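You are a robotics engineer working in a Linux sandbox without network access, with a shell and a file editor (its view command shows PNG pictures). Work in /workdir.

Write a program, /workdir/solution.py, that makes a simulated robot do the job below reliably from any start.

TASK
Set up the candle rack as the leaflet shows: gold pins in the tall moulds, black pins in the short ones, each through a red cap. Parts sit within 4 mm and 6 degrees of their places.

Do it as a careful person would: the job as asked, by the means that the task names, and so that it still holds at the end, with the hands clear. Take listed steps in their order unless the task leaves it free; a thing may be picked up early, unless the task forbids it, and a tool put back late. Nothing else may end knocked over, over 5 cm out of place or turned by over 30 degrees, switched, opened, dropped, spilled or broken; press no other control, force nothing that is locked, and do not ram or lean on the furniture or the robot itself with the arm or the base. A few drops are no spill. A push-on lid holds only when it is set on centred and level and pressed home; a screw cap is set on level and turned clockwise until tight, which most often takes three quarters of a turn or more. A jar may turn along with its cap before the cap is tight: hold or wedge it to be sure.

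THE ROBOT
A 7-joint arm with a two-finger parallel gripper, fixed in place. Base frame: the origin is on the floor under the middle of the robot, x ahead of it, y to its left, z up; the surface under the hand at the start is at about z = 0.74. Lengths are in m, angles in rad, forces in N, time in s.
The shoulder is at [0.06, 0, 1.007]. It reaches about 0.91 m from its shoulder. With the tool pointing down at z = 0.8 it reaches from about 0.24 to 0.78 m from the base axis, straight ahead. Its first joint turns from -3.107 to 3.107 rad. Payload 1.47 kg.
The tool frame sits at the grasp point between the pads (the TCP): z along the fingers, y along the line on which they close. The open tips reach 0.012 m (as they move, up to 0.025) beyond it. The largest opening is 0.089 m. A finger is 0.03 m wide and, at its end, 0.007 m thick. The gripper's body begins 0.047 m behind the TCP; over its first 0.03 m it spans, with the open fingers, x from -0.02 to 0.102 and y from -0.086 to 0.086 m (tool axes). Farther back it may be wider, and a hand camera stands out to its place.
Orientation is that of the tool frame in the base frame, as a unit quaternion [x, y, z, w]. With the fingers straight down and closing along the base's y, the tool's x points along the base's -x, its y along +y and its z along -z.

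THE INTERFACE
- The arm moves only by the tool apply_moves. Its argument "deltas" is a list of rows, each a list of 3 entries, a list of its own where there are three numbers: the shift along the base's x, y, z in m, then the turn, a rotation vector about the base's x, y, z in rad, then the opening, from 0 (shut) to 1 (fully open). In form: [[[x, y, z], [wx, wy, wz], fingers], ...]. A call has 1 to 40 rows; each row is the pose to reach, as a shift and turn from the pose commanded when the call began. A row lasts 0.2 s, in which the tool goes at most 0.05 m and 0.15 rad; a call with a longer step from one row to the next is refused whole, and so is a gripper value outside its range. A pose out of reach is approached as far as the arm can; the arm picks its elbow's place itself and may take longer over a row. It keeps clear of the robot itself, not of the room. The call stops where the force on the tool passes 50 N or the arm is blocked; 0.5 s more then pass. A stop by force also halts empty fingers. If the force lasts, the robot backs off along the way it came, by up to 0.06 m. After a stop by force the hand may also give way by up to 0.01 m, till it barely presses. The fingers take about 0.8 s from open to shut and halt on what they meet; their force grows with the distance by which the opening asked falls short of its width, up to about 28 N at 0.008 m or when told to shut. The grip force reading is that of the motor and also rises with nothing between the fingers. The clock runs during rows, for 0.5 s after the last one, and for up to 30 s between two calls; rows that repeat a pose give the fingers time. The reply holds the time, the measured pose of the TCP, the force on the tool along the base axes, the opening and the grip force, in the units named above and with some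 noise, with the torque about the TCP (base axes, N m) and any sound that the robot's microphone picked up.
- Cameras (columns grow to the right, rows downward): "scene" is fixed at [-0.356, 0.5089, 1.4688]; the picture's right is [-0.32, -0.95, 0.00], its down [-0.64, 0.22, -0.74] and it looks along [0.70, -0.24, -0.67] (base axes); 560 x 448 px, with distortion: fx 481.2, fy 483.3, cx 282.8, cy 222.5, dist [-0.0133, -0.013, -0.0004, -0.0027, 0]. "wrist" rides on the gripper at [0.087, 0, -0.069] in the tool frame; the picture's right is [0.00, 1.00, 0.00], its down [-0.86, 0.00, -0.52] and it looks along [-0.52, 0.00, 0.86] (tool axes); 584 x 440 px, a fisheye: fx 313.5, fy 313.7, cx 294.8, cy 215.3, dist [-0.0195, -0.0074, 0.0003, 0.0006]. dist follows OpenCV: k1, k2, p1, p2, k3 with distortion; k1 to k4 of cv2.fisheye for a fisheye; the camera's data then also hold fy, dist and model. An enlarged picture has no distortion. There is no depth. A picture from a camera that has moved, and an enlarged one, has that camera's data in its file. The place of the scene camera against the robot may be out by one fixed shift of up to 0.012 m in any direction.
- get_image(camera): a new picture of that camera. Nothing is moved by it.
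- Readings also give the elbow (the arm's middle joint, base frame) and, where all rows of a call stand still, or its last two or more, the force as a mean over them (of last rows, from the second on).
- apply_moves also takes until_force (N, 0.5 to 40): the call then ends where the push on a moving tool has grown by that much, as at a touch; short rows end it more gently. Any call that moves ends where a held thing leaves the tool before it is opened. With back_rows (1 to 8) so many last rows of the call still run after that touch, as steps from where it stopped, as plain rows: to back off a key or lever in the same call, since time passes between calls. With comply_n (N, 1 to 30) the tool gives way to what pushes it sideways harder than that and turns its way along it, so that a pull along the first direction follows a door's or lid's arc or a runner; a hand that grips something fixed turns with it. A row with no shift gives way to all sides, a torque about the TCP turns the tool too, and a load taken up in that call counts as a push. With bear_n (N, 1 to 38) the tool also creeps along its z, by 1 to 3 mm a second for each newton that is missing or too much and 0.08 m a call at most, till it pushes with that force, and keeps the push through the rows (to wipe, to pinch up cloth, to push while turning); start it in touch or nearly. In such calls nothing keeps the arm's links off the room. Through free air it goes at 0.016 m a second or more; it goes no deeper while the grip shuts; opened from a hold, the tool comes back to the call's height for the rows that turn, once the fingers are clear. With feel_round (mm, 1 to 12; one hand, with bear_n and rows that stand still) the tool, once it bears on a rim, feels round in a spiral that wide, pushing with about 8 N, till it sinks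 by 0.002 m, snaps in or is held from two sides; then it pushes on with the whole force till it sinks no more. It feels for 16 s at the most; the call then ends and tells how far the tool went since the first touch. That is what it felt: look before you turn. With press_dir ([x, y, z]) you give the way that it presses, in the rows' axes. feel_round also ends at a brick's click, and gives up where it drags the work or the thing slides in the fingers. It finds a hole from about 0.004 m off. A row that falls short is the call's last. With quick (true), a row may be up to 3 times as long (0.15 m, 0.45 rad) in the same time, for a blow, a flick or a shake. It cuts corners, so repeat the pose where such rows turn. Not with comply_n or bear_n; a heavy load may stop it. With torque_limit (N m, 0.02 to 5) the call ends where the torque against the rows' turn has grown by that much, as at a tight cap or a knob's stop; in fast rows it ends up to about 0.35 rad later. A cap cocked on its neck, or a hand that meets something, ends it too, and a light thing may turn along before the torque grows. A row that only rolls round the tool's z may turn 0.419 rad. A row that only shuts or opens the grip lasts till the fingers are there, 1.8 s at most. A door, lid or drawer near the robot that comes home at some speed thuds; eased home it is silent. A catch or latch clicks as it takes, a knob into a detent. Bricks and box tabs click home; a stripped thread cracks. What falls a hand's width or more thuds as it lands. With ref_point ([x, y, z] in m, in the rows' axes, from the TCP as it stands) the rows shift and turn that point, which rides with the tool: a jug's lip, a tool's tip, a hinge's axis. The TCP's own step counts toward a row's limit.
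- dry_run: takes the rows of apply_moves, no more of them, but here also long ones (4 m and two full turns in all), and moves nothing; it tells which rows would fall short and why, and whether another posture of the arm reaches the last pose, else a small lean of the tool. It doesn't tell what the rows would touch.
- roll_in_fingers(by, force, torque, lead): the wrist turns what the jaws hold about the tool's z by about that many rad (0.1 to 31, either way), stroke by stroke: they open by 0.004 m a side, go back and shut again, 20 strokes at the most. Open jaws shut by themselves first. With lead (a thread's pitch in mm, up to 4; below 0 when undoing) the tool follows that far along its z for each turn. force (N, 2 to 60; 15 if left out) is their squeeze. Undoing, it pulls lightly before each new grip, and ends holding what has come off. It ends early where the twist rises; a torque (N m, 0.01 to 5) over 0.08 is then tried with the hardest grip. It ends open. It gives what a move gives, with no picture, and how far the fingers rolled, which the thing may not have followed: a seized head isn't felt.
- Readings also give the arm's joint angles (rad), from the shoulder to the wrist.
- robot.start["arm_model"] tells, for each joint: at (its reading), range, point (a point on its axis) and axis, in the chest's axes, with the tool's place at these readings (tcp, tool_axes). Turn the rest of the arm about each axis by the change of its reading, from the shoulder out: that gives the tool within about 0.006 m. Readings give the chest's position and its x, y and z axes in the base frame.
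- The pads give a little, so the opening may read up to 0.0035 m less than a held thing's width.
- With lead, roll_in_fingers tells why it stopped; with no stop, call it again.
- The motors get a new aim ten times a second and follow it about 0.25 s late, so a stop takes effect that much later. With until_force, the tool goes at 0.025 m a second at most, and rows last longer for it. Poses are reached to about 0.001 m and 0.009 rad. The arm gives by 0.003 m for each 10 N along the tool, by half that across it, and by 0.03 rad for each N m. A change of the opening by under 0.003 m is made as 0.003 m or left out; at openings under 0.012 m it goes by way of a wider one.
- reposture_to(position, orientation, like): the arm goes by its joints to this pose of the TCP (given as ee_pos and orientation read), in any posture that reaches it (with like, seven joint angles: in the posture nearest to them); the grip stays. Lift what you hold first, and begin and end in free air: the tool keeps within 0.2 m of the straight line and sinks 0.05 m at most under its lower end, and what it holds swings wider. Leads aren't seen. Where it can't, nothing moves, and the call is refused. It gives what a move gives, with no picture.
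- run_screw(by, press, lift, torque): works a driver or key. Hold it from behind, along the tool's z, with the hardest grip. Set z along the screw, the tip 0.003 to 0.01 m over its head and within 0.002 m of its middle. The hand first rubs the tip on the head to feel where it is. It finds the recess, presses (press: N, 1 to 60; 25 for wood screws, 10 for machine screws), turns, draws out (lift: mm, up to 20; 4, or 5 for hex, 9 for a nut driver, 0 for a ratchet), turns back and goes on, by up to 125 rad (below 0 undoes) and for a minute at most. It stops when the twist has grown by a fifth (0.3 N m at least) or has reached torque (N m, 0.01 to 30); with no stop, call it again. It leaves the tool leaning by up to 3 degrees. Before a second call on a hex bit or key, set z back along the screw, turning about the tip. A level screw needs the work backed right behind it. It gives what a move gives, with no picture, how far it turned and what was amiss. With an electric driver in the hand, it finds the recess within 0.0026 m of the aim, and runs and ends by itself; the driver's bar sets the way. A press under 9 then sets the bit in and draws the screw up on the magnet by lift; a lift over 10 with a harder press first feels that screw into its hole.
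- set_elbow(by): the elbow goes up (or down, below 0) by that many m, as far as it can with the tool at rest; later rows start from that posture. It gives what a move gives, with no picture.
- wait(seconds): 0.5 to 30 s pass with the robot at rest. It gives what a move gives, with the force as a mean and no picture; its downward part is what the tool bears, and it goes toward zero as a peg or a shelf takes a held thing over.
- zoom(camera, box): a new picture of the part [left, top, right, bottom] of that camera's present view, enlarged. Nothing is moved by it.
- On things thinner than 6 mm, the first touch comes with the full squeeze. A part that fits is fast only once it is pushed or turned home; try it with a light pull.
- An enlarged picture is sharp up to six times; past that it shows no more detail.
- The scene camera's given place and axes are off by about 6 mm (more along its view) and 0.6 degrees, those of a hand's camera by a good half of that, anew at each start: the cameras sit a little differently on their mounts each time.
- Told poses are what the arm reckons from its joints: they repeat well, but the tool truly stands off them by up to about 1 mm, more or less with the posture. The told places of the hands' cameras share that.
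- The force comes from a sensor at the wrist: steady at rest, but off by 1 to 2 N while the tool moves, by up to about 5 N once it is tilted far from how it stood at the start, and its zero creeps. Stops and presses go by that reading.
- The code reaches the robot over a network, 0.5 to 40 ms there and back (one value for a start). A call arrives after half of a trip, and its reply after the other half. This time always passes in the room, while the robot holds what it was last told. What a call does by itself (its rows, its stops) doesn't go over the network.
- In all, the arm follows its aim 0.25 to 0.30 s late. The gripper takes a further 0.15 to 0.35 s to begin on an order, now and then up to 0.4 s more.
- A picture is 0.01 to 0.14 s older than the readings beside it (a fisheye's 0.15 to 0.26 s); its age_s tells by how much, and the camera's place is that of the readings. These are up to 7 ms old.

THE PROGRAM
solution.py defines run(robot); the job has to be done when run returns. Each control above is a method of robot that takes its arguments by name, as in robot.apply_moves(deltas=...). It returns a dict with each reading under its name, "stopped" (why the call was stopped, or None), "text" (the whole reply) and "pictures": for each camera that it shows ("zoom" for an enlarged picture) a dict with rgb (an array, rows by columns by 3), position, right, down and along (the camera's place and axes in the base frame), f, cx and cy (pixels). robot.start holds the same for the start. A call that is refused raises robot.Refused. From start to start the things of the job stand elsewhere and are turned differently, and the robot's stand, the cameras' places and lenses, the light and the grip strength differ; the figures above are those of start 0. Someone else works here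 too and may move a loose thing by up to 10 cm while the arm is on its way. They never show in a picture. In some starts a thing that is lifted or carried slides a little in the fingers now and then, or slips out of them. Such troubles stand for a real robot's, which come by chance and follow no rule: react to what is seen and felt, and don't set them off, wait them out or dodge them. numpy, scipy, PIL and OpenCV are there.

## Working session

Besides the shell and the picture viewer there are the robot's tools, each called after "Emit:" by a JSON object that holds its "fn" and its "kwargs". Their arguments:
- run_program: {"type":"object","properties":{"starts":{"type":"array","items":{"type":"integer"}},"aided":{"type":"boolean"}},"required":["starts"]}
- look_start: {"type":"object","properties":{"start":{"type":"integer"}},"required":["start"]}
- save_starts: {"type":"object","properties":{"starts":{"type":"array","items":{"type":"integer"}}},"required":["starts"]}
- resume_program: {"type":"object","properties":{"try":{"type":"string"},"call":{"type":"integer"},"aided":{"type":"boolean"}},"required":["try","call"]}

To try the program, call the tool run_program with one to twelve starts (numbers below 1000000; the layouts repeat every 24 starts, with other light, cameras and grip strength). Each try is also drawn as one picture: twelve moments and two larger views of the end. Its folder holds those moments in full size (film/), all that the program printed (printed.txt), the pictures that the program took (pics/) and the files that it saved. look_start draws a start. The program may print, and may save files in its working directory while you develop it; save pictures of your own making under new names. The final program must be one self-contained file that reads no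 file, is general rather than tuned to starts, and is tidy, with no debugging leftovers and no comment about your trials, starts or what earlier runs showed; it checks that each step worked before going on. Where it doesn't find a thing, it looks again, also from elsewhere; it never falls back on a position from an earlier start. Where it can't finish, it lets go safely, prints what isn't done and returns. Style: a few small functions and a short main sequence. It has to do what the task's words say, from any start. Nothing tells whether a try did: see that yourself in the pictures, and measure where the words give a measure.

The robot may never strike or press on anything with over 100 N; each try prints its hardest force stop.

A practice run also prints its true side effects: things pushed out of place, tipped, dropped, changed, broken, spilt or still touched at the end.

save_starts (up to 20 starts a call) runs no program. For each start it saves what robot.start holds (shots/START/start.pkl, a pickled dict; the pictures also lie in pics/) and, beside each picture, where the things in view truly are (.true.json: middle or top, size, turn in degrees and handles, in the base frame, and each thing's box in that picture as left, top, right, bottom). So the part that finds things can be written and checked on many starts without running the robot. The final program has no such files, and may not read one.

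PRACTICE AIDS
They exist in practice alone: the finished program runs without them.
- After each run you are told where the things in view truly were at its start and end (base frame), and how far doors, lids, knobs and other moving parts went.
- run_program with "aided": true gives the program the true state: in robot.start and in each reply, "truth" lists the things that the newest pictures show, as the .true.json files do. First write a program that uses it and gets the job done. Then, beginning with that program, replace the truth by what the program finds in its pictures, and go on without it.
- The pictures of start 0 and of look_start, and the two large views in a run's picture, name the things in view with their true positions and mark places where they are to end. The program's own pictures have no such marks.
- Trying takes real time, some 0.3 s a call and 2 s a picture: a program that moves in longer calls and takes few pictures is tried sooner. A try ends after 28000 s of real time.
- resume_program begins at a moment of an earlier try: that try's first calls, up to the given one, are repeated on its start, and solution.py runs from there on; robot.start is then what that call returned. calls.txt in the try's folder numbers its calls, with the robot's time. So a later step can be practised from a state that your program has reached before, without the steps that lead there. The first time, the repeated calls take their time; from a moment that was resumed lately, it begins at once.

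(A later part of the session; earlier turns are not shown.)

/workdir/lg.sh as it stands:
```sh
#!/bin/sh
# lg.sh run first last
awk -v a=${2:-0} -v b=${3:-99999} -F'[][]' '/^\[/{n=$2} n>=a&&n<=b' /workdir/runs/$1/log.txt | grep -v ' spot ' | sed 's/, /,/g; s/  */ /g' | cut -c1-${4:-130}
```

```bash
cd /workdir; for d in runs/031_start*; do r=$(basename $d); echo "== $r"; ./lg.sh $r 0 9999 140 | grep -E 'PRINT|ROOM|DROP|Traceback|surveyed.*(\(|missing \[.[a-z])|L_recognise' | grep -v 'PRINT dropped' | head -30; done
```

```text
== 031_start12
[183] DROP gold pin row 34 of 44 [12.0,32.0,149.0]
[218] fit L_recognise gold pin q0.24 m-69 d [0.6,1.6,-0.9] [0.9,1.4,0.0] at [116.4,342.3,747.8] axis [0.75,-0.65,-0.15] rival gold pin m-94
[218] fit L_recognise gold pin q0.24 m-69 d [0.6,1.6,-0.9] [0.9,1.4,0.0] at [116.4,342.3,747.8] axis [0.75,-0.65,-0.15] rival gold pin m-94
[228] fit L_recognise gold pin q0.13 m-64 d [0.9,1.1,0.9] [-0.3,-1.1,-0.0] at [932.2,28.5,750.1] axis [0.64,-0.76,-0.1] rival gold pin m-65
[228] fit L_recognise gold pin q0.27 m-18 d [-2.8,-0.2,1.8] [0.4,0.8,-0.0] at [913.0,66.2,809.3] axis [-0.35,0.07,0.94] rival gold pin m-61
[257] fit L_recognise gold pin q0.22 m-76 d [2.1,2.7,-0.6] [1.3,0.6,0.0] at [116.4,343.0,747.2] axis [0.75,-0.65,-0.13] rival gold pin m-95
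[257] fit L_recognise gold pin q0.26 m-59 d [4.2,2.0,-0.6] [0.7,-1.4,-0.0] at [116.5,344.5,744.7] axis [0.74,-0.66,-0.11] rival gold pin m-9
[289] fit L_recognise gold pin q0.23 m-72 d [2.4,2.1,-1.0] [1.2,0.8,0.0] at [118.2,341.4,746.8] axis [0.75,-0.65,-0.14] rival gold pin m-105
[289] fit L_recognise gold pin q0.23 m-69 d [-0.0,0.5,-1.0] [0.5,-0.8,0.0] at [118.1,336.7,754.0] axis [0.75,-0.64,-0.16] rival gold pin m-9
[298] fit L_recognise gold pin q0.22 m-71 d [7.9,0.4,2.6] [2.3,-2.2,0.0] at [319.4,58.5,744.2] axis [-0.67,-0.74,-0.08] rival gold pin m-85
[298] fit L_recognise gold pin q0.27 m-53 d [6.3,2.3,1.4] [1.6,-2.7,-0.0] at [319.1,57.4,740.9] axis [-0.69,-0.72,-0.04] rival gold pin m-80
[307] fit L_recognise gold pin q0.16 m-66 d [7.4,1.0,0.6] [0.4,-2.6,-0.0] at [870.2,56.7,745.5] axis [0.77,0.63,-0.08] rival gold pin m-66
[307] fit L_recognise gold pin q0.34 m-6 d [-3.4,-1.9,-2.0] [0.7,0.9,-0.0] at [915.5,69.0,805.8] axis [-0.33,0.13,0.93] rival gold pin m-59
[316] fit L_recognise gold pin q0.71 m33 d [-2.0,-0.4,0.8] [-0.2,0.6,0.0] at [540.6,360.7,831.4] 
[426] DROP black pin row 22 of 32 [37.0,-10.0,175.0]
[461] fit L_recognise black pin q0.16 m-83 d [4.9,4.1,0.1] [2.0,-3.1,-0.0] at [140.9,265.4,747.7] axis [-0.66,-0.74,-0.12] rival black pin m
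[461] fit L_recognise black pin q0.18 m-79 d [3.7,1.0,1.4] [0.8,-3.0,-0.0] at [140.4,264.3,746.3] axis [-0.68,-0.73,-0.07] rival black pin m
[492] fit L_recognise black pin q0.16 m-81 d [5.8,2.3,1.5] [1.6,-2.9,0.0] at [134.5,272.8,746.3] axis [-0.66,-0.74,-0.12] rival black pin m-
[492] fit L_recognise black pin q0.23 m-65 d [-2.4,-3.3,-0.9] [-4.6,1.1,0.1] at [153.6,283.9,773.3] axis [-0.67,0.67,0.32] rival black pin m
[525] fit L_recognise black pin q0.16 m-81 d [5.0,3.9,0.4] [2.9,-2.5,0.0] at [140.7,266.0,747.0] axis [-0.68,-0.73,-0.13] rival black pin m-
[525] fit L_recognise black pin q0.20 m-71 d [-1.5,2.5,-1.8] [1.8,1.1,0.0] at [169.4,280.2,765.8] axis [-0.53,0.68,-0.52] rival black pin m-
[534] fit L_recognise black pin q0.14 m-74 d [-1.0,1.1,-0.4] [-0.9,0.7,-0.0] at [393.0,141.2,750.6] axis [0.74,0.64,-0.18] rival black pin m
[534] fit L_recognise black pin q0.27 m-45 d [4.3,2.3,1.6] [1.9,-3.6,-0.0] at [332.4,70.8,744.7] axis [-0.69,-0.72,-0.04] rival black pin m-
[542] fit L_recognise black pin q0.32 m-4 d [-0.6,-1.0,-0.7] [-0.2,-0.2,0.0] at [540.5,255.2,811.0] 
[542] fit L_recognise black pin q0.79 m138 d [-0.6,2.3,2.3] [0.2,0.2,0.0] at [529.9,302.4,850.9] rival black pin m10
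[672] DROP cap row 28 of 35 [42.0,-6.0,175.0]
[707] fit L_recognise cap q0.31 m-49 d [6.8,-1.2,-0.3] [-5.1,0.8,-0.0] at [123.4,335.2,758.7] axis [-0.71,-0.71,-0.01] rival cap m-68
[707] fit L_recognise cap q0.30 m-48 d [-0.1,2.2,1.1] [4.5,-5.3,-0.0] at [119.1,340.0,767.3] axis [0.64,0.64,0.43] rival cap m-56
[738] fit L_recognise cap q0.29 m-58 d [3.2,-1.9,1.3] [-4.9,-0.3,0.0] at [117.1,342.3,762.4] axis [-0.71,-0.71,0.01] rival cap m-73
[738] fit L_recognise cap q0.30 m-46 d [3.6,-0.6,1.7] [4.5,-5.6,-0.0] at [132.7,328.3,764.0] axis [0.64,0.64,0.43] rival cap m-60
== 031_start13
[149] PRINT the short mould is not where it was
[293] DROP black pin row 26 of 39 [121.0,-54.0,149.0]
[346] fit L_recognise black pin q0.16 m-82 d [0.7,-0.3,-0.9] [-0.4,-0.3,-0.0] at [574.2,512.6,749.4] axis [-0.85,-0.5,-0.17] 
[346] fit L_recognise black pin q0.20 m-62 d [-1.3,0.5,0.1] [-1.3,0.5,0.0] at [569.7,533.0,757.9] axis [-0.87,-0.34,-0.35] 
[355] fit L_recognise black pin q0.21 m-55 d [-0.7,-0.6,0.6] [0.2,0.3,-0.0] at [560.3,606.0,750.0] axis [0.63,-0.76,-0.18] rival black pin m
[355] fit L_recognise black pin q0.23 m-50 d [0.8,1.7,-0.1] [2.3,-0.6,0.0] at [560.2,607.1,756.7] axis [0.57,-0.75,-0.33] rival black pin m-
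[364] fit L_recognise black pin q0.23 m-34 d [3.8,-0.2,0.7] [1.0,-1.7,0.0] at [540.2,351.7,747.2] axis [0.77,0.62,-0.14] rival black pin m-6
[364] fit L_recognise black pin q0.21 m-37 d [2.8,-1.8,1.7] [-1.1,-1.5,0.0] at [541.9,351.9,745.3] axis [0.76,0.64,-0.12] rival black pin m-
[372] fit L_recognise black pin q0.24 m-39 d [-0.2,1.2,1.8] [2.2,-0.5,-0.0] at [495.6,166.7,750.1] axis [0.6,-0.78,-0.16] rival black pin m-
[372] fit L_recognise black pin q0.30 m-23 d [1.8,-2.2,1.2] [-1.1,-1.5,-0.0] at [496.0,164.2,748.3] axis [0.75,-0.65,-0.13] rival black pin 
[409] fit L_recognise black pin q0.19 m-61 d [2.6,-0.5,2.6] [-2.9,-2.1,0.0] at [560.0,607.1,748.4] axis [0.54,-0.83,-0.14] rival black pin m
[409] fit L_recognise black pin q0.23 m-50 d [5.4,-0.9,2.3] [-2.7,-3.0,-0.0] at [562.1,606.3,745.2] axis [0.58,-0.81,-0.08] rival black pin 
[418] fit L_recognise black pin q0.21 m-43 d [1.4,2.0,1.7] [2.1,-0.7,0.0] at [537.3,353.9,748.6] axis [0.66,0.73,-0.16] rival black pin m-56
[418] fit L_recognise black pin q0.24 m-30 d [3.5,-0.5,1.6] [0.8,-2.3,-0.0] at [540.8,351.9,746.8] axis [0.76,0.63,-0.13] rival black pin m-
[429] fit L_recognise black pin q0.25 m-41 d [0.9,-1.3,1.3] [-0.5,-0.0,0.0] at [500.0,140.8,748.7] axis [-0.64,0.75,-0.17] rival black pin m
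[429] fit L_recognise black pin q0.31 m-27 d [-1.1,-0.3,0.1] [-1.9,-2.2,0.0] at [513.2,123.9,766.6] axis [0.59,-0.66,-0.47] rival black pin 
[440] fit L_recognise black pin q0.27 m-33 d [1.2,0.9,1.7] [1.6,-1.3,-0.0] at [495.0,163.9,749.3] axis [0.74,-0.66,-0.15] rival black pin m-
[440] fit L_recognise black pin q0.33 m-15 d [2.4,1.2,1.8] [2.7,-0.8,0.0] at [498.4,165.3,746.3] axis [0.6,-0.79,-0.14] rival black pin m-41
[451] fit L_recognise black pin q0.26 m-33 d [-1.1,0.4,1.1] [-1.9,0.2,-0.0] at [509.2,148.7,750.5] axis [-0.66,0.73,-0.17] rival black pin m
[451] fit L_recognise black pin q0.34 m-15 d [-2.2,-2.3,0.2] [-1.7,-0.6,0.0] at [515.4,124.7,766.3] axis [0.58,-0.65,-0.49] rival black pin 
[461] fit L_recognise black pin q0.44 m8 d [3.6,-1.3,0.6] [0.1,-1.9,-0.0] at [677.2,200.0,811.9] 
[461] fit L_recognise black pin q0.64 m80 d [0.5,-1.1,2.9] [0.7,-0.4,0.0] at [691.9,167.0,851.3] rival black pin m1
[598] DROP cap row 30 of 34 [90.0,-44.0,163.0]
== 031_start14
[180] DROP gold pin row 21 of 32 [83.0,22.0,149.0]
[210] fit L_recognise gold pin q0.11 m-71 d [-3.8,1.0,1.9] [1.0,1.4,0.0] at [656.0,148.2,752.2] axis [-0.98,-0.15,-0.15] rival gold pin m-97
[210] fit L_recognise gold pin q0.15 m-64 d [-2.8,-0.9,0.7] [0.3,1.1,0.0] at [655.0,149.2,753.6] axis [-0.97,-0.15,-0.17] rival gold pin m-6
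[219] fit L_recognise gold pin q0.14 m-77 d [-0.5,2.8,1.0] [1.4,0.3,0.0] at [761.3,-153.3,805.9] rival gold pin m-94
[219] fit L_recognise gold pin q0.22 m-48 d [-0.2,2.1,0.8] [0.9,-0.1,-0.0] at [768.5,-146.0,807.9] axis [0.17,0.01,0.98] rival gold pin m-78
[251] fit L_recognise gold pin q0.10 m-92 d [-2.0,-0.4,0.9] [2.1,2.1,-0.0] at [748.7,62.4,804.1] axis [-0.04,-0.04,-1.0] rival gold pin m-95
[251] fit L_recognise gold pin q0.15 m-87 d [0.9,-2.3,1.6] [-1.2,-1.1,0.0] at [706.3,103.0,750.2] axis [-0.23,0.97,-0.09] rival gold pin m-1
[259] fit L_recognise gold pin q0.24 m-56 d [4.0,-0.3,2.8] [2.1,-1.5,0.0] at [768.9,310.2,747.7] axis [-0.47,0.88,-0.1] rival gold pin m-99
[259] fit L_recognise gold pin q0.24 m-56 d [4.0,-0.3,2.8] [2.1,-1.5,0.0] at [768.9,310.2,747.7] axis [-0.47,0.88,-0.1] rival gold pin m-87
[267] fit L_recognise gold pin q0.18 m-63 d [0.6,-2.1,-1.6] [-0.0,-0.5,-0.0] at [432.7,172.9,750.4] axis [-0.64,-0.76,-0.11] rival gold pin 
[267] fit L_recognise gold pin q0.31 m-29 d [2.4,-0.5,0.6] [0.4,-2.4,-0.0] at [420.8,151.9,774.2] axis [-0.68,-0.56,-0.46] rival gold pin m-
[304] fit L_recognise gold pin q0.25 m-27 d [3.0,2.8,1.4] [0.2,-1.5,-0.0] at [476.3,359.1,748.7] axis [-0.77,-0.64,-0.1] rival gold pin m-72
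[304] fit L_recognise gold pin q0.27 m-20 d [-2.3,0.1,0.8] [-0.2,0.6,0.0] at [457.0,343.6,770.8] axis [0.75,0.64,0.16] rival gold pin m-22
[314] fit L_recognise gold pin q0.58 m21 d [1.0,-0.4,2.5] [0.3,-0.5,0.0] at [621.3,218.1,834.1] 
[503] DROP cap row 34 of 40 [30.0,-28.0,163.0]
[562] fit L_recognise cap q0.24 m-69 d [-2.0,0.0,-3.4] [2.5,4.0,-0.1] at [765.0,312.2,767.5] axis [-0.88,-0.46,-0.07] rival cap m-97
[562] fit L_recognise cap q0.28 m-59 d [-0.8,0.6,-1.4] [-0.5,3.5,0.0] at [768.4,292.6,767.8] axis [0.89,0.46,0.02] rival cap m-64
[570] fit L_recognise cap q0.28 m-48 d [0.3,1.0,-1.8] [2.2,6.0,-0.0] at [422.6,104.7,764.9] axis [0.67,0.74,-0.1] rival cap m-95
[570] fit L_recognise cap q0.29 m-42 d [-2.5,1.0,0.9] [1.8,2.8,0.0] at [424.1,138.6,768.1] axis [-0.66,0.6,0.46] rival cap m-50
[604] fit L_recognise cap q0.16 m-64 d [1.0,1.7,-1.6] [3.9,-0.7,-0.0] at [454.4,349.1,765.0] axis [-0.72,0.69,0.01] rival cap m-64
[604] fit L_recognise cap q0.25 m-36 d [5.3,-1.0,-7.4] [-0.0,2.5,-0.0] at [462.5,343.0,758.2] axis [-0.64,0.77,-0.02] rival cap m-50
[614] fit L_recognise cap q0.00 m0 d [-0.0,0.0,0.0] [0.0,0.0,0.0] at [527.2,332.9,773.1] 
[614] fit L_recognise cap q0.70 m112 d [-0.7,-0.2,0.6] [4.9,0.3,-0.1] at [591.2,216.1,830.3] axis [-0.97,0.26,-0.01] rival cap m59
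[614] surveyed; missing [] [('cap',1)]
[630] PRINT the cap is not where it was
[681] fit L_recognise cap q0.23 m-74 d [-2.4,-0.8,-1.8] [0.8,7.0,-0.0] at [767.4,304.2,767.6] axis [-0.94,-0.33,-0.12] rival cap m-86
[681] fit L_recognise cap q0.29 m-57 d [-0.2,0.6,-1.2] [0.0,2.8,0.0] at [769.8,289.8,765.2] axis [0.89,0.46,0.02] rival cap m-60
[717] fit L_recognise cap q0.00 m0 d [0.0,0.0,0.0] [0.0,0.0,0.0] at [527.1,333.0,773.1] 
[717] fit L_recognise cap q0.70 m112 d [-0.5,0.3,0.2] [5.5,0.3,-0.1] at [591.4,215.6,830.0] axis [-0.96,0.27,-0.01] rival cap m67
[717] surveyed; missing [] [('cap',1)]
== 031_start16
[151] DROP short mould row 35 of 49 [6.0,-44.0,150.0]
[189] fit L_recognise short mould q0.32 m-16 d [0.9,-0.0,-0.5] [-2.1,0.1,-0.0] at [679.1,-587.0,760.5] axis [-0.47,-0.88,-0.0] rival short m
[189] fit L_recognise short mould q0.37 m-3 d [-5.3,0.1,0.1] [-0.1,4.5,0.0] at [665.2,-594.5,778.6] axis [-0.82,-0.0,-0.57] rival short moul
[198] fit L_recognise short mould q0.10 m-89 d [5.0,3.6,-0.2] [2.4,-3.2,-0.0] at [660.4,278.7,758.4] axis [0.99,0.13,0.06] rival short mould
[198] fit L_recognise short mould q0.09 m-92 d [1.4,0.1,0.2] [-0.1,-0.7,-0.0] at [660.7,278.9,757.4] axis [0.99,0.13,0.07] rival short mould
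[231] fit L_recognise short mould q0.33 m-13 d [1.4,-5.5,-0.1] [-2.8,-0.9,0.0] at [676.4,-592.4,760.6] axis [-0.46,-0.89,0.02] rival short m
[231] fit L_recognise short mould q0.31 m-18 d [-2.6,0.0,0.9] [-0.3,2.6,0.0] at [659.6,-583.4,776.9] axis [-0.84,-0.01,-0.54] rival short mo
[268] fit L_recognise short mould q0.37 m-4 d [-0.3,-3.4,0.3] [-2.4,0.1,0.0] at [678.2,-590.0,761.6] axis [-0.46,-0.89,-0.0] rival short mou
[268] fit L_recognise short mould q0.33 m-10 d [-1.3,1.5,2.1] [0.9,2.7,-0.0] at [663.5,-595.4,775.1] axis [-0.84,0.02,-0.54] rival short mou
[276] fit L_recognise short mould q0.23 m-65 d [0.4,0.5,-2.0] [0.5,-0.5,0.0] at [489.3,15.5,799.9] 
[276] fit L_recognise short mould q0.39 m2 d [1.0,-0.4,0.1] [-0.1,-1.5,0.0] at [621.2,102.2,824.8] axis [-0.64,-0.77,0.03] rival short mould
[276] fit L_recognise short mould q0.77 m186 d [9.6,-6.9,-2.3] [-4.8,-6.4,-0.0] at [530.2,80.5,866.9] axis [0.67,-0.16,0.72] rival short mou
[303] DROP gold pin row 21 of 31 [55.0,72.0,150.0]
[381] PRINT the black pin slipped out of the fingers
== 031_start17
[153] PRINT the short mould slipped out of the fingers
[181] PRINT the short mould slipped out of the fingers
[209] fit L_recognise short mould q0.43 m14 d [-2.3,5.2,0.7] [6.3,0.3,0.0] at [686.3,387.4,763.8] axis [-0.9,0.44,-0.01] rival short mould m
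[209] fit L_recognise short mould q0.43 m14 d [-2.3,5.2,0.7] [6.3,0.3,0.0] at [686.3,387.4,763.8] axis [-0.9,0.44,-0.01] rival short mould m
[209] surveyed; missing [] [('short mould',1)]
[346] DROP black pin row 26 of 36 [-6.0,-61.0,150.0]
[381] fit L_recognise black pin q0.66 m95 d [-0.2,-1.9,-0.2] [-1.9,0.8,-0.0] at [401.3,99.8,749.8] axis [-0.97,0.14,-0.18] 
[381] surveyed; missing [] [('black pin',1)]
[407] DROP black pin row 21 of 33 [56.0,34.0,175.0]
[444] fit L_recognise black pin q0.59 m74 d [-0.2,-2.4,-0.5] [-1.9,0.8,-0.0] at [401.4,99.9,749.8] axis [-0.97,0.14,-0.18] rival black pin m
[453] fit L_recognise black pin q0.25 m-48 d [4.5,-0.5,2.1] [-0.1,-4.9,-0.0] at [328.2,141.7,749.3] axis [1.0,0.0,-0.09] rival black pin m-5
[453] fit L_recognise black pin q0.25 m-41 d [3.8,0.8,1.9] [0.8,-3.5,-0.0] at [351.3,158.9,747.0] axis [0.2,0.98,-0.08] rival black pin m-51
[462] fit L_recognise black pin q0.25 m-32 d [8.3,1.9,2.5] [0.7,-3.8,0.0] at [370.0,167.1,744.4] axis [-0.18,-0.98,-0.11] rival black pin m-
[462] fit L_recognise black pin q0.29 m-30 d [4.2,-0.3,0.4] [-0.1,-3.0,-0.0] at [361.6,183.4,755.5] axis [0.16,0.94,-0.29] rival black pin m
[472] fit L_recognise black pin q0.33 m-12 d [-6.5,-0.7,-0.5] [-1.7,5.0,0.0] at [435.9,205.2,752.7] axis [-0.97,-0.03,-0.26] rival black pin
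[472] fit L_recognise black pin q0.33 m-12 d [-6.8,-0.6,-0.5] [-1.6,4.9,0.0] at [435.8,205.2,752.9] axis [-0.97,-0.03,-0.26] rival black pin
[481] fit L_recognise black pin q0.25 m-47 d [-4.7,1.4,-2.0] [0.1,3.7,0.0] at [328.8,217.8,752.1] axis [0.97,-0.0,-0.24] rival black pin m-6
[481] fit L_recognise black pin q0.27 m-40 d [0.0,0.2,-0.0] [0.1,0.2,0.0] at [328.7,218.0,751.9] axis [0.97,-0.0,-0.24] rival black pin m-49
[490] fit L_recognise black pin q0.20 m-68 d [4.6,-1.8,3.3] [-1.5,-3.3,0.0] at [689.6,209.6,747.6] axis [-0.99,-0.03,-0.11] 
[490] fit L_recognise black pin q0.20 m-68 d [4.6,-1.8,3.3] [-1.5,-3.3,0.0] at [689.6,209.6,747.6] axis [-0.99,-0.03,-0.11] 
[521] fit L_recognise black pin q0.66 m98 d [-0.6,0.4,0.3] [-2.1,0.9,-0.0] at [401.3,99.9,749.9] axis [-0.97,0.13,-0.19] rival black pin m-6
[530] fit L_recognise black pin q0.19 m-69 d [3.6,-1.4,1.4] [-1.4,-2.0,-0.0] at [691.1,196.0,747.9] axis [-0.99,-0.03,-0.14] 
[530] fit L_recognise black pin q0.20 m-67 d [3.2,-1.0,1.3] [-1.4,-2.1,-0.0] at [691.2,191.9,748.3] axis [-0.99,-0.02,-0.14] 
[538] fit L_recognise black pin q0.26 m-32 d [4.8,0.2,0.6] [-0.0,-4.9,-0.0] at [328.2,122.8,749.2] axis [1.0,0.0,-0.09] rival black pin m-49
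[538] fit L_recognise black pin q0.25 m-34 d [-2.9,-0.8,-0.0] [-0.0,-0.0,0.0] at [328.4,122.1,752.1] axis [1.0,0.0,-0.09] rival black pin m-
[546] fit L_recognise black pin q0.31 m-15 d [-7.0,-0.5,0.7] [-1.5,6.3,0.0] at [435.5,204.2,751.9] axis [-0.96,-0.03,-0.28] rival black pin 
[546] fit L_recognise black pin q0.31 m-15 d [-7.0,-0.5,0.7] [-1.5,6.3,0.0] at [435.5,204.2,751.9] axis [-0.96,-0.03,-0.28] rival black pin 
[555] fit L_recognise black pin q0.28 m-33 d [7.5,-0.3,3.1] [-0.0,-5.9,-0.0] at [354.0,168.9,746.8] axis [-0.17,-0.98,-0.07] rival black pin
[555] fit L_recognise black pin q0.35 m-9 d [3.5,-0.4,4.2] [-0.4,-3.7,-0.0] at [353.3,164.9,746.0] axis [-0.17,-0.99,-0.01] rival black pin 
[564] fit L_recognise black pin q0.27 m-41 d [-3.7,-0.5,-3.4] [0.2,3.1,0.0] at [328.9,217.8,751.9] axis [0.97,-0.0,-0.22] rival black pin m-
== 031_start18
[98] DROP tall mould row 37 of 52 [-13.0,56.0,149.0]
[138] fit L_recognise tall mould q0.19 m-75 d [-4.4,-1.4,0.0] [-1.4,1.2,0.0] at [712.0,10.7,764.4] axis [-0.02,1.0,-0.02] rival tall mould m
[138] fit L_recognise tall mould q0.32 m-22 d [1.5,2.0,0.1] [0.3,-1.1,-0.0] at [745.6,54.0,778.2] axis [-0.95,0.0,-0.32] rival tall mould m-
[173] fit L_recognise short mould q0.48 m34 d [-0.6,2.5,-0.1] [3.0,0.2,-0.0] at [724.4,53.3,761.6] axis [-1.0,0.05,-0.0] rival short mould m
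[173] fit L_recognise short mould q0.48 m34 d [-0.0,-0.0,-0.1] [-0.1,0.1,-0.0] at [724.5,53.3,761.6] axis [-1.0,0.05,-0.0] rival short mould
[183] fit L_recognise tall mould q0.36 m-3 d [2.9,2.9,-4.0] [3.4,-1.4,-0.0] at [689.6,541.5,798.2] axis [0.02,-0.06,-1.0] rival tall mould m
[183] fit L_recognise tall mould q0.38 m0 d [-1.4,-0.1,-1.9] [0.1,1.6,0.0] at [689.4,541.5,800.1] axis [-0.0,-0.06,-1.0] rival tall mould m-
[183] surveyed; missing [] [('short mould',1),('tall mould',2)]
[187] PRINT the tall mould is not where it was
[216] fit L_recognise tall mould q0.20 m-71 d [0.7,-0.2,-0.5] [0.8,1.0,-0.0] at [764.6,10.6,759.5] axis [0.01,1.0,-0.02] rival tall mould m-
[216] fit L_recognise tall mould q0.33 m-20 d [1.2,2.2,0.3] [0.3,-0.5,-0.0] at [744.9,54.1,777.9] axis [-0.94,0.0,-0.33] rival tall mould m-
[249] fit L_recognise short mould q0.57 m71 d [-0.1,3.1,-0.4] [2.8,0.1,-0.0] at [724.3,53.2,761.1] axis [-1.0,0.05,-0.0] rival short mould m
[258] fit L_recognise tall mould q0.49 m23 d [-1.5,0.6,-2.4] [1.5,0.9,-0.0] at [692.0,539.8,796.5] axis [-0.02,-0.03,-1.0] rival tall mould 
[258] fit L_recognise tall mould q0.49 m23 d [-2.1,5.3,0.8] [2.8,1.1,-0.0] at [693.0,542.3,795.7] axis [-0.03,-0.08,-1.0] rival tall mould m
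[258] surveyed; missing [] [('short mould',1),('tall mould',2)]
[265] PRINT the fingers did not get the tall mould
[294] fit L_recognise tall mould q0.18 m-80 d [-2.1,1.0,-0.1] [0.0,0.9,0.0] at [710.9,10.3,762.4] axis [0.0,1.0,-0.02] rival tall mould m-81
[294] fit L_recognise tall mould q0.35 m-12 d [1.9,1.1,0.6] [0.5,-1.3,-0.0] at [745.3,54.8,777.8] axis [-0.95,0.01,-0.32] rival tall mould m
[329] fit L_recognise short mould q0.55 m60 d [-0.3,1.4,-0.5] [3.1,1.3,0.0] at [723.8,53.3,760.6] axis [1.0,-0.05,-0.02] rival short mould m
[339] fit L_recognise tall mould q0.35 m-8 d [1.7,-1.8,1.6] [-0.4,-0.7,-0.0] at [690.1,539.7,795.7] rival tall mould m-29
[339] fit L_recognise tall mould q0.33 m-11 d [-0.8,-0.1,3.2] [0.1,1.1,-0.0] at [690.3,539.6,798.9] rival tall mould m-33
[377] fit L_recognise tall mould q0.21 m-69 d [-1.5,2.5,1.0] [1.8,-0.4,-0.0] at [704.5,97.4,762.9] axis [0.14,-0.99,0.01] rival tall mould m
[377] fit L_recognise tall mould q0.31 m-26 d [-0.1,2.1,0.4] [0.4,0.1,0.0] at [744.8,62.8,778.5] axis [-0.93,-0.16,-0.34] rival tall mould m
[386] fit L_recognise tall mould q0.10 m-97 d [3.0,-2.0,2.8] [-1.4,-1.4,0.0] at [595.6,-254.4,759.5] axis [-0.95,0.32,0.02] rival tall mould
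[386] fit L_recognise tall mould q0.09 m-92 d [-0.3,7.8,-0.2] [2.7,0.3,0.0] at [612.5,-302.7,763.0] axis [0.11,-0.99,-0.02] rival tall mould
[394] fit L_recognise tall mould q0.13 m-105 d [-2.1,0.4,-1.0] [0.6,1.8,-0.0] at [399.7,-363.3,761.5] axis [0.94,0.33,-0.03] rival tall moul
[394] fit L_recognise tall mould q0.23 m-81 d [-2.3,2.7,1.8] [0.7,0.5,-0.0] at [436.0,-314.3,800.2] axis [0.1,0.5,0.86] rival tall mould m-1
[402] fit L_recognise tall mould q0.17 m-95 d [-0.3,0.0,-1.5] [0.0,-0.1,-0.0] at [574.3,39.6,818.6] 
[402] fit L_recognise tall mould q0.37 m-4 d [0.1,8.8,1.2] [6.0,-0.3,0.0] at [587.2,121.9,824.3] axis [-1.0,-0.07,0.01] rival tall mould m-3
[402] fit L_recognise tall mould q0.38 m-2 d [-3.0,1.5,-0.3] [0.0,1.1,0.0] at [587.6,120.5,826.2] axis [-1.0,-0.07,-0.01] rival tall mould m
== 031_start20
[182] DROP gold pin row 17 of 24 [79.0,18.0,149.0]
[220] fit L_recognise gold pin q0.21 m-45 d [1.3,0.0,-1.6] [0.7,-0.2,-0.0] at [648.5,-244.1,748.5] axis [-0.98,-0.16,-0.12] rival gold pin m
[220] fit L_recognise gold pin q0.40 m4 d [-9.7,-0.3,0.0] [-0.4,4.7,0.0] at [637.2,-284.1,777.2] axis [0.53,-0.63,-0.57] rival gold pin m-35
[220] surveyed; missing [] [('gold pin',1)]
[291] DROP black pin row 27 of 34 [-56.0,-49.0,149.0]
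[329] fit L_recognise black pin q0.62 m85 d [0.2,-0.8,-0.7] [0.3,0.2,-0.0] at [485.5,-304.2,749.3] axis [0.17,-0.97,-0.17] rival black pin m
[329] surveyed; missing [] [('black pin',1)]
[394] DROP black pin row 19 of 25 [90.0,-36.0,149.0]
[483] fit L_recognise black pin q0.29 m-30 d [3.6,-2.1,3.1] [1.9,-1.1,0.0] at [341.6,-88.6,746.2] axis [0.14,-0.98,-0.15] rival black pin m-
[483] fit L_recognise black pin q0.29 m-27 d [1.7,-3.1,3.6] [0.0,0.5,-0.0] at [345.5,-100.0,746.7] axis [-0.0,-0.98,-0.18] rival black pin m
[491] fit L_recognise black pin q0.27 m-10 d [-1.1,-0.6,1.2] [-0.6,0.1,-0.0] at [548.7,-222.3,812.7] 
[491] fit L_recognise black pin q0.80 m152 d [1.3,-0.8,4.7] [-0.0,0.1,-0.0] at [554.3,-235.1,883.3] rival black pin m6
== 031_start21
[59] DROP tall mould row 25 of 34 [-96.0,29.0,150.0]
[98] fit L_recognise tall mould q0.16 m-89 d [-2.6,1.1,0.2] [0.3,3.1,0.0] at [645.3,50.3,761.2] axis [-0.77,-0.64,-0.05] rival tall mould m-
[98] fit L_recognise tall mould q0.19 m-93 d [4.6,-0.6,2.3] [-0.7,-2.9,-0.0] at [578.5,64.9,796.4] axis [-0.56,-0.22,0.8] rival tall mould m
[130] fit L_recognise tall mould q0.14 m-93 d [3.7,0.3,-1.3] [-0.3,-2.2,0.0] at [654.1,53.2,760.0] axis [1.0,0.0,0.04] rival tall mould m-99
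[130] fit L_recognise tall mould q0.17 m-83 d [-1.9,-1.7,-0.7] [-1.1,2.3,-0.0] at [650.0,55.8,756.9] axis [-0.83,-0.56,-0.04] rival tall mou
[172] fit L_recognise tall mould q0.12 m-81 d [-0.3,1.1,3.9] [0.1,0.3,0.0] at [634.3,-55.9,761.7] axis [0.5,-0.87,-0.0] rival tall mould m-9
[172] fit L_recognise tall mould q0.12 m-79 d [-0.2,0.4,2.1] [0.2,-0.5,0.0] at [632.1,-21.7,766.9] axis [0.52,-0.85,-0.03] rival tall mould 
[183] fit L_recognise tall mould q0.19 m-87 d [-0.1,-0.3,1.4] [0.7,1.5,0.0] at [476.8,-0.2,822.0] 
[183] fit L_recognise tall mould q0.62 m99 d [-0.3,-4.0,-0.4] [-3.7,-0.3,0.0] at [578.7,27.1,825.2] axis [-0.55,0.83,0.01] rival tall mould 
[183] surveyed; missing [] [('tall mould',1)]
[308] PRINT the tall mould is not where it was
[339] fit L_recognise tall mould q0.07 m-113 d [1.6,3.2,1.7] [1.2,-0.5,-0.0] at [632.3,-217.7,760.5] axis [1.0,-0.02,0.01] rival tall mould 
[339] fit L_recognise tall mould q0.10 m-103 d [1.2,-0.8,3.4] [-0.7,0.1,0.0] at [635.7,-218.0,759.3] axis [1.0,-0.01,0.01] rival tall mould 
[401] fit L_recognise tall mould q0.58 m75 d [0.7,5.4,3.2] [0.3,-0.0,0.0] at [501.4,-491.0,791.4] axis [0.0,-0.01,-1.0] rival tall mould m1
[401] surveyed; missing [] [('tall mould',2)]
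[416] PRINT the tall mould is not where it was
[449] fit L_recognise tall mould q0.10 m-113 d [-0.7,-1.7,-0.9] [-0.3,0.0,-0.0] at [661.3,-232.4,795.5] axis [-0.0,0.01,-1.0] rival tall mou
[449] fit L_recognise tall mould q0.12 m-115 d [3.1,6.7,1.8] [3.5,-1.4,-0.0] at [660.0,-217.5,759.4] axis [0.09,1.0,0.03] rival tall mould m
[509] fit L_recognise tall mould q0.54 m61 d [0.0,5.4,2.8] [0.2,0.2,0.0] at [502.5,-490.3,791.8] axis [-0.0,-0.0,-1.0] rival tall mould m-5
[509] fit L_recognise tall mould q0.56 m67 d [-0.0,0.0,0.0] [0.0,0.0,-0.0] at [502.5,-490.3,791.8] axis [-0.0,-0.0,-1.0] rival tall mould m1
[509] surveyed; missing [] [('tall mould',2)]
[668] PRINT the tall mould is not where it was
[749] fit L_recognise tall mould q0.72 m132 d [-0.5,8.7,2.3] [0.0,0.1,0.0] at [499.7,-489.2,792.3] axis [-0.0,-0.0,-1.0] rival tall mould m6
[749] surveyed; missing [] [('tall mould',2)]
[904] PRINT Stopped: a tall mould could not be put in.
[904] PRINT Not in place: 1 x tall mould,3 x short mould,3 x gold pin,3 x black pin,6 x cap
```

```bash
cd /workdir; ./lg.sh 031_start21 183 440 170 | grep -v 'L_recognise\|bring\|set_elbow\|strays'; grep ' spot ' runs/031_start21/log.txt | head -12 | cut -c1-330
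```

```text
[183] surveyed; missing [] [('tall mould',1)]
[183] PICK tall mould at [578.7,27.1,825.2] axis [-0.55,0.83,0.01] r 0.519
[187] fit L_eye_part tall mould q0.79 m48 d [1.0,0.2,-0.9] [0.3,-0.5,-0.0] at [579.3,26.4,824.6] axis [-0.55,0.83,0.01] 
[189] lower 43.9 free moved [0.2,0.2,-44.2] F [-0.1,-0.3,-0.1] w 0.0577
[190] held twist -61 lean 47 w 0.043 to [502.0,-490.0] posture 0 twist -86 lean -42
[193] lower 33.0 hit moved [0.5,-0.1,-19.6] F [0.0,-0.2,0.5] w 0.043
[195] PICK tall mould at [573.1,366.2,794.6] r 0.63
[200] fit L_eye_part tall mould q0.85 m89 d [0.1,0.9,-0.5] [0.0,0.0,0.0] at [572.8,367.1,794.1] rival tall mould m66
[202] lower 35.4 free moved [0.3,-0.2,-35.5] F [0.3,-0.3,0.1] w 0.0577
[203] held twist -5 lean 0 w 0.0441 
[206] fit L_measure_grip tall mould q0.72 m62 d [-2.0,0.0,-0.6] [-0.3,0.5,0.0] at [551.4,75.6,872.7] 
[206] fit measure_grip tall mould q0.74 d [-1.0,0.1,0.0] [-0.3,0.3,0.0] at [551.0,75.5,872.1]
[206] fit eye_seat plate q0.85 d [0.1,0.1,0.6] [0.0,0.0,0.0] at [514.9,1.0,798.7]
[210] lower 45.3 hit moved [0.1,0.7,-41.4] F [0.2,0.0,0.4] w 0.0441
[213] fit is_seated tall mould q0.99 d [0.9,0.7,0.0] [0.0,0.0,0.0] at [552.7,75.9,819.3]
[213] PICK tall mould at [501.6,-490.5,794.6] r 0.66
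[217] fit L_eye_part tall mould q0.53 m21 d [-1.5,0.0,0.1] [0.0,0.0,0.0] at [500.7,-491.6,794.5] axis [0.0,-0.0,-1.0] rival tall mould m-2
[219] fit L_eye_part tall mould q0.42 m7 d [-1.7,-0.2,0.5] [0.0,0.0,0.0] at [501.8,-492.9,794.0] axis [0.0,-0.0,-1.0] rival tall mould m-15
[221] lower 36.1 free moved [0.3,-0.3,-36.2] F [0.1,0.0,0.2] w 0.0584
[222] held twist 3 lean 0 w 0.043 to [502.0,-490.0] posture 2 twist 3 lean 0
[224] lower 33.0 hit moved [0.2,-0.3,-20.7] F [0.1,-0.2,0.2] w 0.043
[226] PICK tall mould at [590.6,470.4,794.6] r 0.709
[231] fit L_eye_part tall mould q0.87 m92 d [-0.1,0.1,-0.2] [0.0,0.0,0.0] at [590.5,470.4,794.3] rival tall mould m65
[233] lower 35.9 free moved [0.1,-0.1,-35.8] F [0.3,-0.1,0.0] w 0.0577
[234] held twist 3 lean 8 w 0.043 
[238] fit L_measure_grip tall mould q0.74 m63 d [-3.0,0.7,-1.7] [-0.2,0.5,0.0] at [550.7,1.7,873.2] 
[238] fit measure_grip tall mould q0.77 d [-0.6,0.7,0.0] [-0.2,0.5,0.0] at [550.8,1.7,873.4]
[238] fit eye_seat plate q0.76 d [0.2,-0.0,0.1] [0.0,0.0,-0.1] at [514.9,0.8,798.8]
[245] lower 45.3 hit moved [-0.3,-0.1,-40.9] F [0.7,0.1,0.3] w 0.043
[248] fit is_seated tall mould q0.96 d [1.5,-0.2,-0.1] [0.0,0.0,0.0] at [553.1,1.6,819.2]
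[248] PICK tall mould at [501.6,-490.5,794.6] axis [0.0,0.0,-1.0] r 0.66
[253] fit L_eye_part tall mould q0.49 m16 d [-0.3,0.3,0.4] [0.0,0.0,0.0] at [502.1,-490.5,794.2] axis [0.0,0.0,-1.0] rival tall mould m-17
[255] lower 35.6 free moved [-0.4,0.0,-35.6] F [0.4,0.0,0.1] w 0.0581
[256] held twist 2 lean 0 w 0.043 to [502.0,-490.0] posture 2 twist 2 lean 0
[258] lower 33.0 hit moved [-0.1,-0.4,-20.6] F [0.5,0.2,0.1] w 0.043
[260] PICK tall mould at [501.6,-490.5,794.6] axis [0.0,0.0,-1.0] r 0.66
[264] fit L_eye_part tall mould q0.42 m7 d [0.1,-0.8,0.5] [0.0,0.0,0.0] at [501.0,-491.0,794.1] axis [0.0,0.0,-1.0] rival tall mould m-13
[266] lower 36.4 free moved [-0.5,-0.6,-36.2] F [0.6,0.0,0.1] w 0.0577
[267] held twist 3 lean 0 w 0.043 to [502.0,-490.0] posture 2 twist 3 lean 0
[269] lower 33.0 hit moved [0.0,-0.6,-19.6] F [0.4,-0.2,0.1] w 0.043
[271] PICK tall mould at [501.6,-490.5,794.6] axis [0.0,0.0,-1.0] r 0.66
[275] fit L_eye_part tall mould q0.78 m56 d [0.4,0.2,1.0] [0.0,0.0,0.0] at [501.4,-490.1,793.6] axis [0.0,0.0,-1.0] rival tall mould m23
[277] lower 36.3 free moved [0.3,0.0,-36.5] F [0.3,0.0,0.0] w 0.0577
[278] held twist 2 lean 0 w 0.043 to [502.0,-490.0] posture 2 twist 2 lean 0
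[280] lower 33.0 hit moved [0.5,-0.8,-20.9] F [0.7,0.0,0.5] w 0.043
[282] PICK tall mould at [501.6,-490.5,794.6] axis [0.0,0.0,-1.0] r 0.66
[286] fit L_eye_part tall mould q0.45 m10 d [0.5,0.4,0.5] [0.0,0.0,0.0] at [502.6,-490.8,794.1] axis [0.0,0.0,-1.0] rival tall mould m-20
[288] lower 35.8 free moved [0.5,-0.1,-36.1] F [0.4,0.0,-0.2] w 0.0577
[289] held twist 3 lean 0 w 0.043 to [502.0,-490.0] posture 2 twist 3 lean 0
[291] lower 33.0 hit moved [0.1,0.1,-20.7] F [0.6,-0.1,0.0] w 0.043
[293] PICK tall mould at [501.6,-490.5,794.6] axis [0.0,0.0,-1.0] r 0.66
[297] fit L_eye_part tall mould q0.45 m11 d [-1.3,0.2,0.1] [0.0,0.0,0.0] at [500.7,-489.2,794.5] axis [0.0,0.0,-1.0] rival tall mould m-7
[299] lower 35.7 free moved [0.1,-0.2,-35.1] F [0.1,-0.1,0.0] w 0.0577
[300] held twist 2 lean 0 w 0.043 to [502.0,-490.0] posture 2 twist 2 lean 0
[302] lower 33.0 hit moved [0.3,-0.1,-19.8] F [0.7,0.1,0.5] w 0.043
[304] PICK tall mould at [501.6,-490.5,794.6] axis [0.0,0.0,-1.0] r 0.66
[308] fit L_eye_part tall mould q0.37 m0 d [0.1,-0.0,0.5] [0.0,0.0,0.0] at [503.5,-491.4,794.1] axis [0.0,0.0,-1.0] rival tall mould m-17
[308] PRINT the tall mould is not where it was
[310] SURVEY
[329] fit L_follow_rack plate q0.83 m1953 d [0.0,0.4,0.0] [0.0,0.0,-0.0] at [515.3,0.8,798.8] 
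[363] fit L_follow_rack plate q0.81 m2327 d [-0.2,-0.1,0.0] [0.0,0.0,0.0] at [515.2,1.0,798.8] 
[392] fit L_follow_rack plate q0.82 m2521 d [-0.2,-0.1,0.0] [0.0,0.0,-0.0] at [515.1,1.2,798.8] 
[401] surveyed; missing [] [('tall mould',2)]
[401] PICK tall mould at [501.4,-491.0,791.4] axis [0.0,-0.01,-1.0] r 0.66
[405] fit L_eye_part tall mould q0.77 m55 d [-0.5,0.6,-0.0] [0.0,0.0,0.0] at [502.2,-490.9,791.4] axis [0.0,-0.01,-1.0] rival tall mould m16
[407] lower 36.2 free moved [-0.6,0.0,-35.6] F [0.6,0.2,0.2] w 0.0581
[408] held twist 2 lean 0 w 0.043 to [502.0,-490.0] posture 2 twist 2 lean 0
[410] lower 33.0 hit moved [0.7,-0.2,-22.6] F [0.6,0.0,0.5] w 0.043
[412] PICK tall mould at [501.6,-490.5,794.6] axis [0.0,0.0,-1.0] r 0.66
[416] fit L_eye_part tall mould q0.42 m6 d [-1.5,1.1,0.5] [0.0,0.0,0.0] at [503.4,-490.8,794.1] axis [0.0,0.0,-1.0] rival tall mould m-12
[416] PRINT the tall mould is not where it was
[418] SURVEY
[439] fit L_follow_rack plate q0.82 m1891 d [0.4,0.1,0.0] [0.0,0.0,-0.0] at [515.2,0.8,798.8] 
[33]  spot 8 gn(405,-348) gn(495,-199) td(383,307) td(573,366) gn(532,-298) sd(502,203) sd(430,482) cp(280,-387) cp(405,-231) cp(301,-221) cp(342,169) cp(288,373) sd(634,162) td(589,470) bn(376,-449) cp(489,351) bn(622,-437) bn(602,-170)
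[35]  spot 1 sd(502,202) cp(342,168)
[54]  spot 1 cp(289,373) sd(502,203) cp(489,351)
[88]  spot 8 gn(495,-199) gn(406,-348) gn(533,-297) td(590,469) sd(502,203) sd(430,483) td(572,366) cp(280,-387) cp(405,-231) sd(635,165) cp(301,-221) cp(341,169) cp(288,373) cp(488,351) bn(375,-449) bn(622,-437) bn(601,-170)
[121]  spot 10 gn(533,-297) gn(406,-347) td(590,469) gn(493,-200) sd(502,203) cp(405,-230) cp(280,-386) cp(301,-221) cp(288,373) cp(341,169) cp(489,351) sd(637,164) td(572,366) bn(375,-449) bn(600,-170) bn(621,-437) sd(430,482)
[163]  spot 12 gn(494,-200) gn(405,-347) sd(502,202) gn(532,-298) td(573,366) td(590,470) sd(635,163) cp(301,-221) cp(404,-231) sd(430,483) cp(341,169) cp(280,-386) cp(489,351) cp(287,373) bn(375,-449) bn(622,-437) bn(600,-170)
[185]  spot 1 gn(494,-201) gn(533,-299) cp(405,-232)
[198]  spot 1 sd(636,164) sd(431,482) cp(341,169)
[215]  spot 1 gn(532,-296) gn(405,-346) gn(494,-198) bn(622,-437) bn(375,-449) cp(300,-221)
[229]  spot 1 sd(636,164) cp(489,351)
[251]  spot 1 gn(532,-297) gn(405,-347) gn(494,-198) bn(622,-437) bn(375,-449) cp(300,-221)
[262]  spot 1 gn(532,-296) gn(406,-346) gn(494,-198) bn(622,-437) bn(375,-448) cp(300,-221)
```

```bash
cd /workdir; ./lg.sh 031_start18 98 270 170 | grep -v 'bring\|set_elbow'; grep ' spot ' runs/031_start18/log.txt | cut -c1-330
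```

```text
[98] DROP tall mould row 37 of 52 [-13.0,56.0,149.0]
[99] PRINT dropped tall mould
[108] fit is_seated tall mould q0.10 d [-0.1,0.1,-0.0] [0.0,0.0,0.0] at [654.0,-27.5,818.8]
[108] SURVEY
[128] fit L_follow_rack plate q0.80 m1889 d [0.9,0.1,0.0] [0.0,0.0,1.2] at [611.4,42.6,797.6] 
[128] strays [[738.0,56.0]]
[138] fit L_recognise tall mould q0.19 m-75 d [-4.4,-1.4,0.0] [-1.4,1.2,0.0] at [712.0,10.7,764.4] axis [-0.02,1.0,-0.02] rival tall mould m-86
[138] fit L_recognise tall mould q0.32 m-22 d [1.5,2.0,0.1] [0.3,-1.1,-0.0] at [745.6,54.0,778.2] axis [-0.95,0.0,-0.32] rival tall mould m-35
[138] strays [[738.0,56.0]]
[163] fit L_follow_rack plate q0.81 m2146 d [0.1,0.2,0.0] [0.0,0.0,0.0] at [611.2,42.7,797.6] 
[163] strays [[743.0,54.0],[717.0,564.0]]
[173] fit L_recognise short mould q0.48 m34 d [-0.6,2.5,-0.1] [3.0,0.2,-0.0] at [724.4,53.3,761.6] axis [-1.0,0.05,-0.0] rival short mould m20
[173] fit L_recognise short mould q0.48 m34 d [-0.0,-0.0,-0.1] [-0.1,0.1,-0.0] at [724.5,53.3,761.6] axis [-1.0,0.05,-0.0] rival short mould m4
[173] strays [[717.0,564.0]]
[183] fit L_recognise tall mould q0.36 m-3 d [2.9,2.9,-4.0] [3.4,-1.4,-0.0] at [689.6,541.5,798.2] axis [0.02,-0.06,-1.0] rival tall mould m-11
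[183] fit L_recognise tall mould q0.38 m0 d [-1.4,-0.1,-1.9] [0.1,1.6,0.0] at [689.4,541.5,800.1] axis [-0.0,-0.06,-1.0] rival tall mould m-5
[183] surveyed; missing [] [('short mould',1),('tall mould',2)]
[183] PICK tall mould at [689.4,541.5,800.1] axis [-0.0,-0.06,-1.0] r 0.83
[187] fit L_eye_part tall mould q0.37 m1 d [-1.3,1.3,0.0] [0.0,0.0,0.0] at [697.4,536.3,800.0] axis [-0.0,-0.06,-1.0] rival tall mould m-25
[187] PRINT the tall mould is not where it was
[189] SURVEY
[207] fit L_follow_rack plate q0.80 m1912 d [0.0,-0.1,0.0] [0.0,0.0,-0.0] at [611.2,42.7,797.6] 
[207] strays [[737.0,56.0]]
[216] fit L_recognise tall mould q0.20 m-71 d [0.7,-0.2,-0.5] [0.8,1.0,-0.0] at [764.6,10.6,759.5] axis [0.01,1.0,-0.02] rival tall mould m-84
[216] fit L_recognise tall mould q0.33 m-20 d [1.2,2.2,0.3] [0.3,-0.5,-0.0] at [744.9,54.1,777.9] axis [-0.94,0.0,-0.33] rival tall mould m-44
[216] strays [[737.0,56.0]]
[239] fit L_follow_rack plate q0.81 m2135 d [0.2,-0.0,0.0] [0.0,0.0,0.0] at [611.2,42.8,797.6] 
[239] strays [[743.0,54.0],[718.0,563.0]]
[249] fit L_recognise short mould q0.57 m71 d [-0.1,3.1,-0.4] [2.8,0.1,-0.0] at [724.3,53.2,761.1] axis [-1.0,0.05,-0.0] rival short mould m65
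[249] strays [[718.0,563.0]]
[258] fit L_recognise tall mould q0.49 m23 d [-1.5,0.6,-2.4] [1.5,0.9,-0.0] at [692.0,539.8,796.5] axis [-0.02,-0.03,-1.0] rival tall mould m12
[258] fit L_recognise tall mould q0.49 m23 d [-2.1,5.3,0.8] [2.8,1.1,-0.0] at [693.0,542.3,795.7] axis [-0.03,-0.08,-1.0] rival tall mould m20
[258] surveyed; missing [] [('short mould',1),('tall mould',2)]
[258] PICK tall mould at [693.0,542.3,795.7] axis [-0.03,-0.08,-1.0] r 0.834
[262] fit L_eye_part tall mould q0.51 m16 d [0.1,0.0,-0.0] [0.0,0.0,0.0] at [693.9,540.3,795.8] axis [-0.03,-0.08,-1.0] rival tall mould m-2
[264] lower 38.3 free moved [0.2,0.1,-38.4] F [-0.7,-0.5,2.3] w 0.0581
[265] PRINT the fingers did not get the tall mould
[267] SURVEY
[32]  spot 8 gn(635,-292) gn(614,-358) gn(528,-236) td(618,341) td(500,231) sd(495,415) td(486,540) sd(691,537) cp(428,-349) cp(466,-220) cp(339,-212) cp(401,226) cp(408,347) sd(666,262) cp(380,463) bn(345,-398) bn(571,-160) bn(686,-227)
[36]  spot 1 cp(338,-212) bn(572,-161) bn(689,-227)
[56]  spot 1 sd(496,414) cp(409,347) cp(380,462) cp(401,226)
[73]  spot 1 sd(666,262) sd(496,415) cp(380,463) cp(400,226)
[92]  spot 1 cp(380,463)
[128]  spot 8 gn(635,-292) gn(528,-236) gn(614,-357) sd(496,415) sd(665,258) sd(691,536) cp(427,-349) cp(339,-212) cp(466,-221) cp(380,463) cp(400,226) cp(408,347) bn(686,-227) bn(570,-160) bn(346,-398)
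[163]  spot 10 gn(528,-235) gn(635,-292) gn(614,-357) cp(427,-350) cp(339,-211) cp(465,-220) sd(496,415) cp(401,226) cp(408,347) cp(379,463) bn(345,-399) bn(687,-227) sd(665,262) bn(570,-160)
[185]  spot 1 
[207]  spot 8 gn(614,-357) gn(635,-292) gn(528,-236) sd(495,415) cp(428,-349) cp(339,-212) cp(465,-220) cp(401,226) cp(380,463) sd(691,537) cp(408,347) sd(664,258) bn(686,-227) bn(570,-160) bn(345,-398)
[239]  spot 10 gn(528,-235) gn(635,-292) gn(614,-357) cp(428,-349) cp(400,226) cp(466,-220) sd(496,415) cp(339,-211) cp(408,347) cp(380,463) sd(666,260) bn(346,-399) bn(687,-227) bn(570,-160)
[260]  spot 1 
[285]  spot 8 gn(614,-358) gn(635,-292) gn(528,-236) sd(691,538) cp(427,-349) cp(339,-212) sd(495,416) cp(465,-221) cp(400,226) cp(380,463) cp(408,347) sd(665,259) bn(570,-160) bn(686,-226) bn(346,-399)
[319]  spot 10 gn(528,-236) gn(635,-292) gn(614,-358) cp(339,-211) cp(427,-349) cp(465,-220) cp(401,226) cp(408,347) cp(379,463) sd(666,260) sd(496,415) bn(686,-227) bn(570,-160) bn(345,-399)
[369]  spot 12 gn(614,-357) gn(528,-235) gn(635,-293) cp(339,-211) cp(400,226) cp(428,-349) sd(666,260) sd(496,415) cp(379,463) cp(408,347) cp(466,-221) bn(570,-159) bn(688,-226) bn(346,-399) sd(690,539)
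```

```bash
cd /workdir; cat dev/cp.py | head -20; python3 dev/cp.py 031_start21 183 187 217 219 253 275 399 401; cp m.png m2.png;  python3 dev/cp.py 031_start18 132 135 138 167 170 173 177 180 183 187
```

```text
# cp.py RUN n n n ... : montage of the pictures of these calls
import glob,os,cv2,numpy as np,sys
def pics(run):
    d='/workdir/runs/'+run
    files=[f for f in sorted(glob.glob(d+'/pics/*.png'),key=lambda f:int(os.path.basename(f).split('_')[0])) if '/000_' not in f]
    calls=[l.split() for l in open(d+'/calls.txt') if l[0].isdigit()]
    ns=[int(c[0]) for c in calls if c[3] in('get_image','zoom')]
    return dict(zip(ns[len(ns)-len(files):],files))
if __name__=='__main__':
    P=pics(sys.argv[1]); ims=[]
    for n in map(int,sys.argv[2:]):
        im=cv2.imread(P[n]); s=380/max(im.shape[:2]); im=cv2.resize(im,None,fx=s,fy=s,interpolation=cv2.INTER_AREA)
        c=np.zeros((380,380,3),np.uint8); c[:im.shape[0],:im.shape[1]]=im
        cv2.putText(c,f'call {n}',(4,18),0,0.6,(0,255,255),2); ims.append(c)
    while len(ims)%4: ims.append(np.zeros_like(ims[0]))
    cv2.imwrite('/workdir/m.png',np.vstack([np.hstack(ims[k:k+4]) for k in range(0,len(ims),4)]))Traceback (most recent call last):
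  File "/workdir/dev/cp.py", line 12, in <module>
    im=cv2.imread(P[n]); s=380/max(im.shape[:2]); im=cv2.resize(im,None,fx=s,fy=s,interpolation=cv2.INTER_AREA)
                  ~^^^
KeyError: 399
Traceback (most recent call last):
  File "/workdir/dev/cp.py", line 12, in <module>
    im=cv2.imread(P[n]); s=380/max(im.shape[:2]); im=cv2.resize(im,None,fx=s,fy=s,interpolation=cv2.INTER_AREA)
                  ~^^^
KeyError: 177
```

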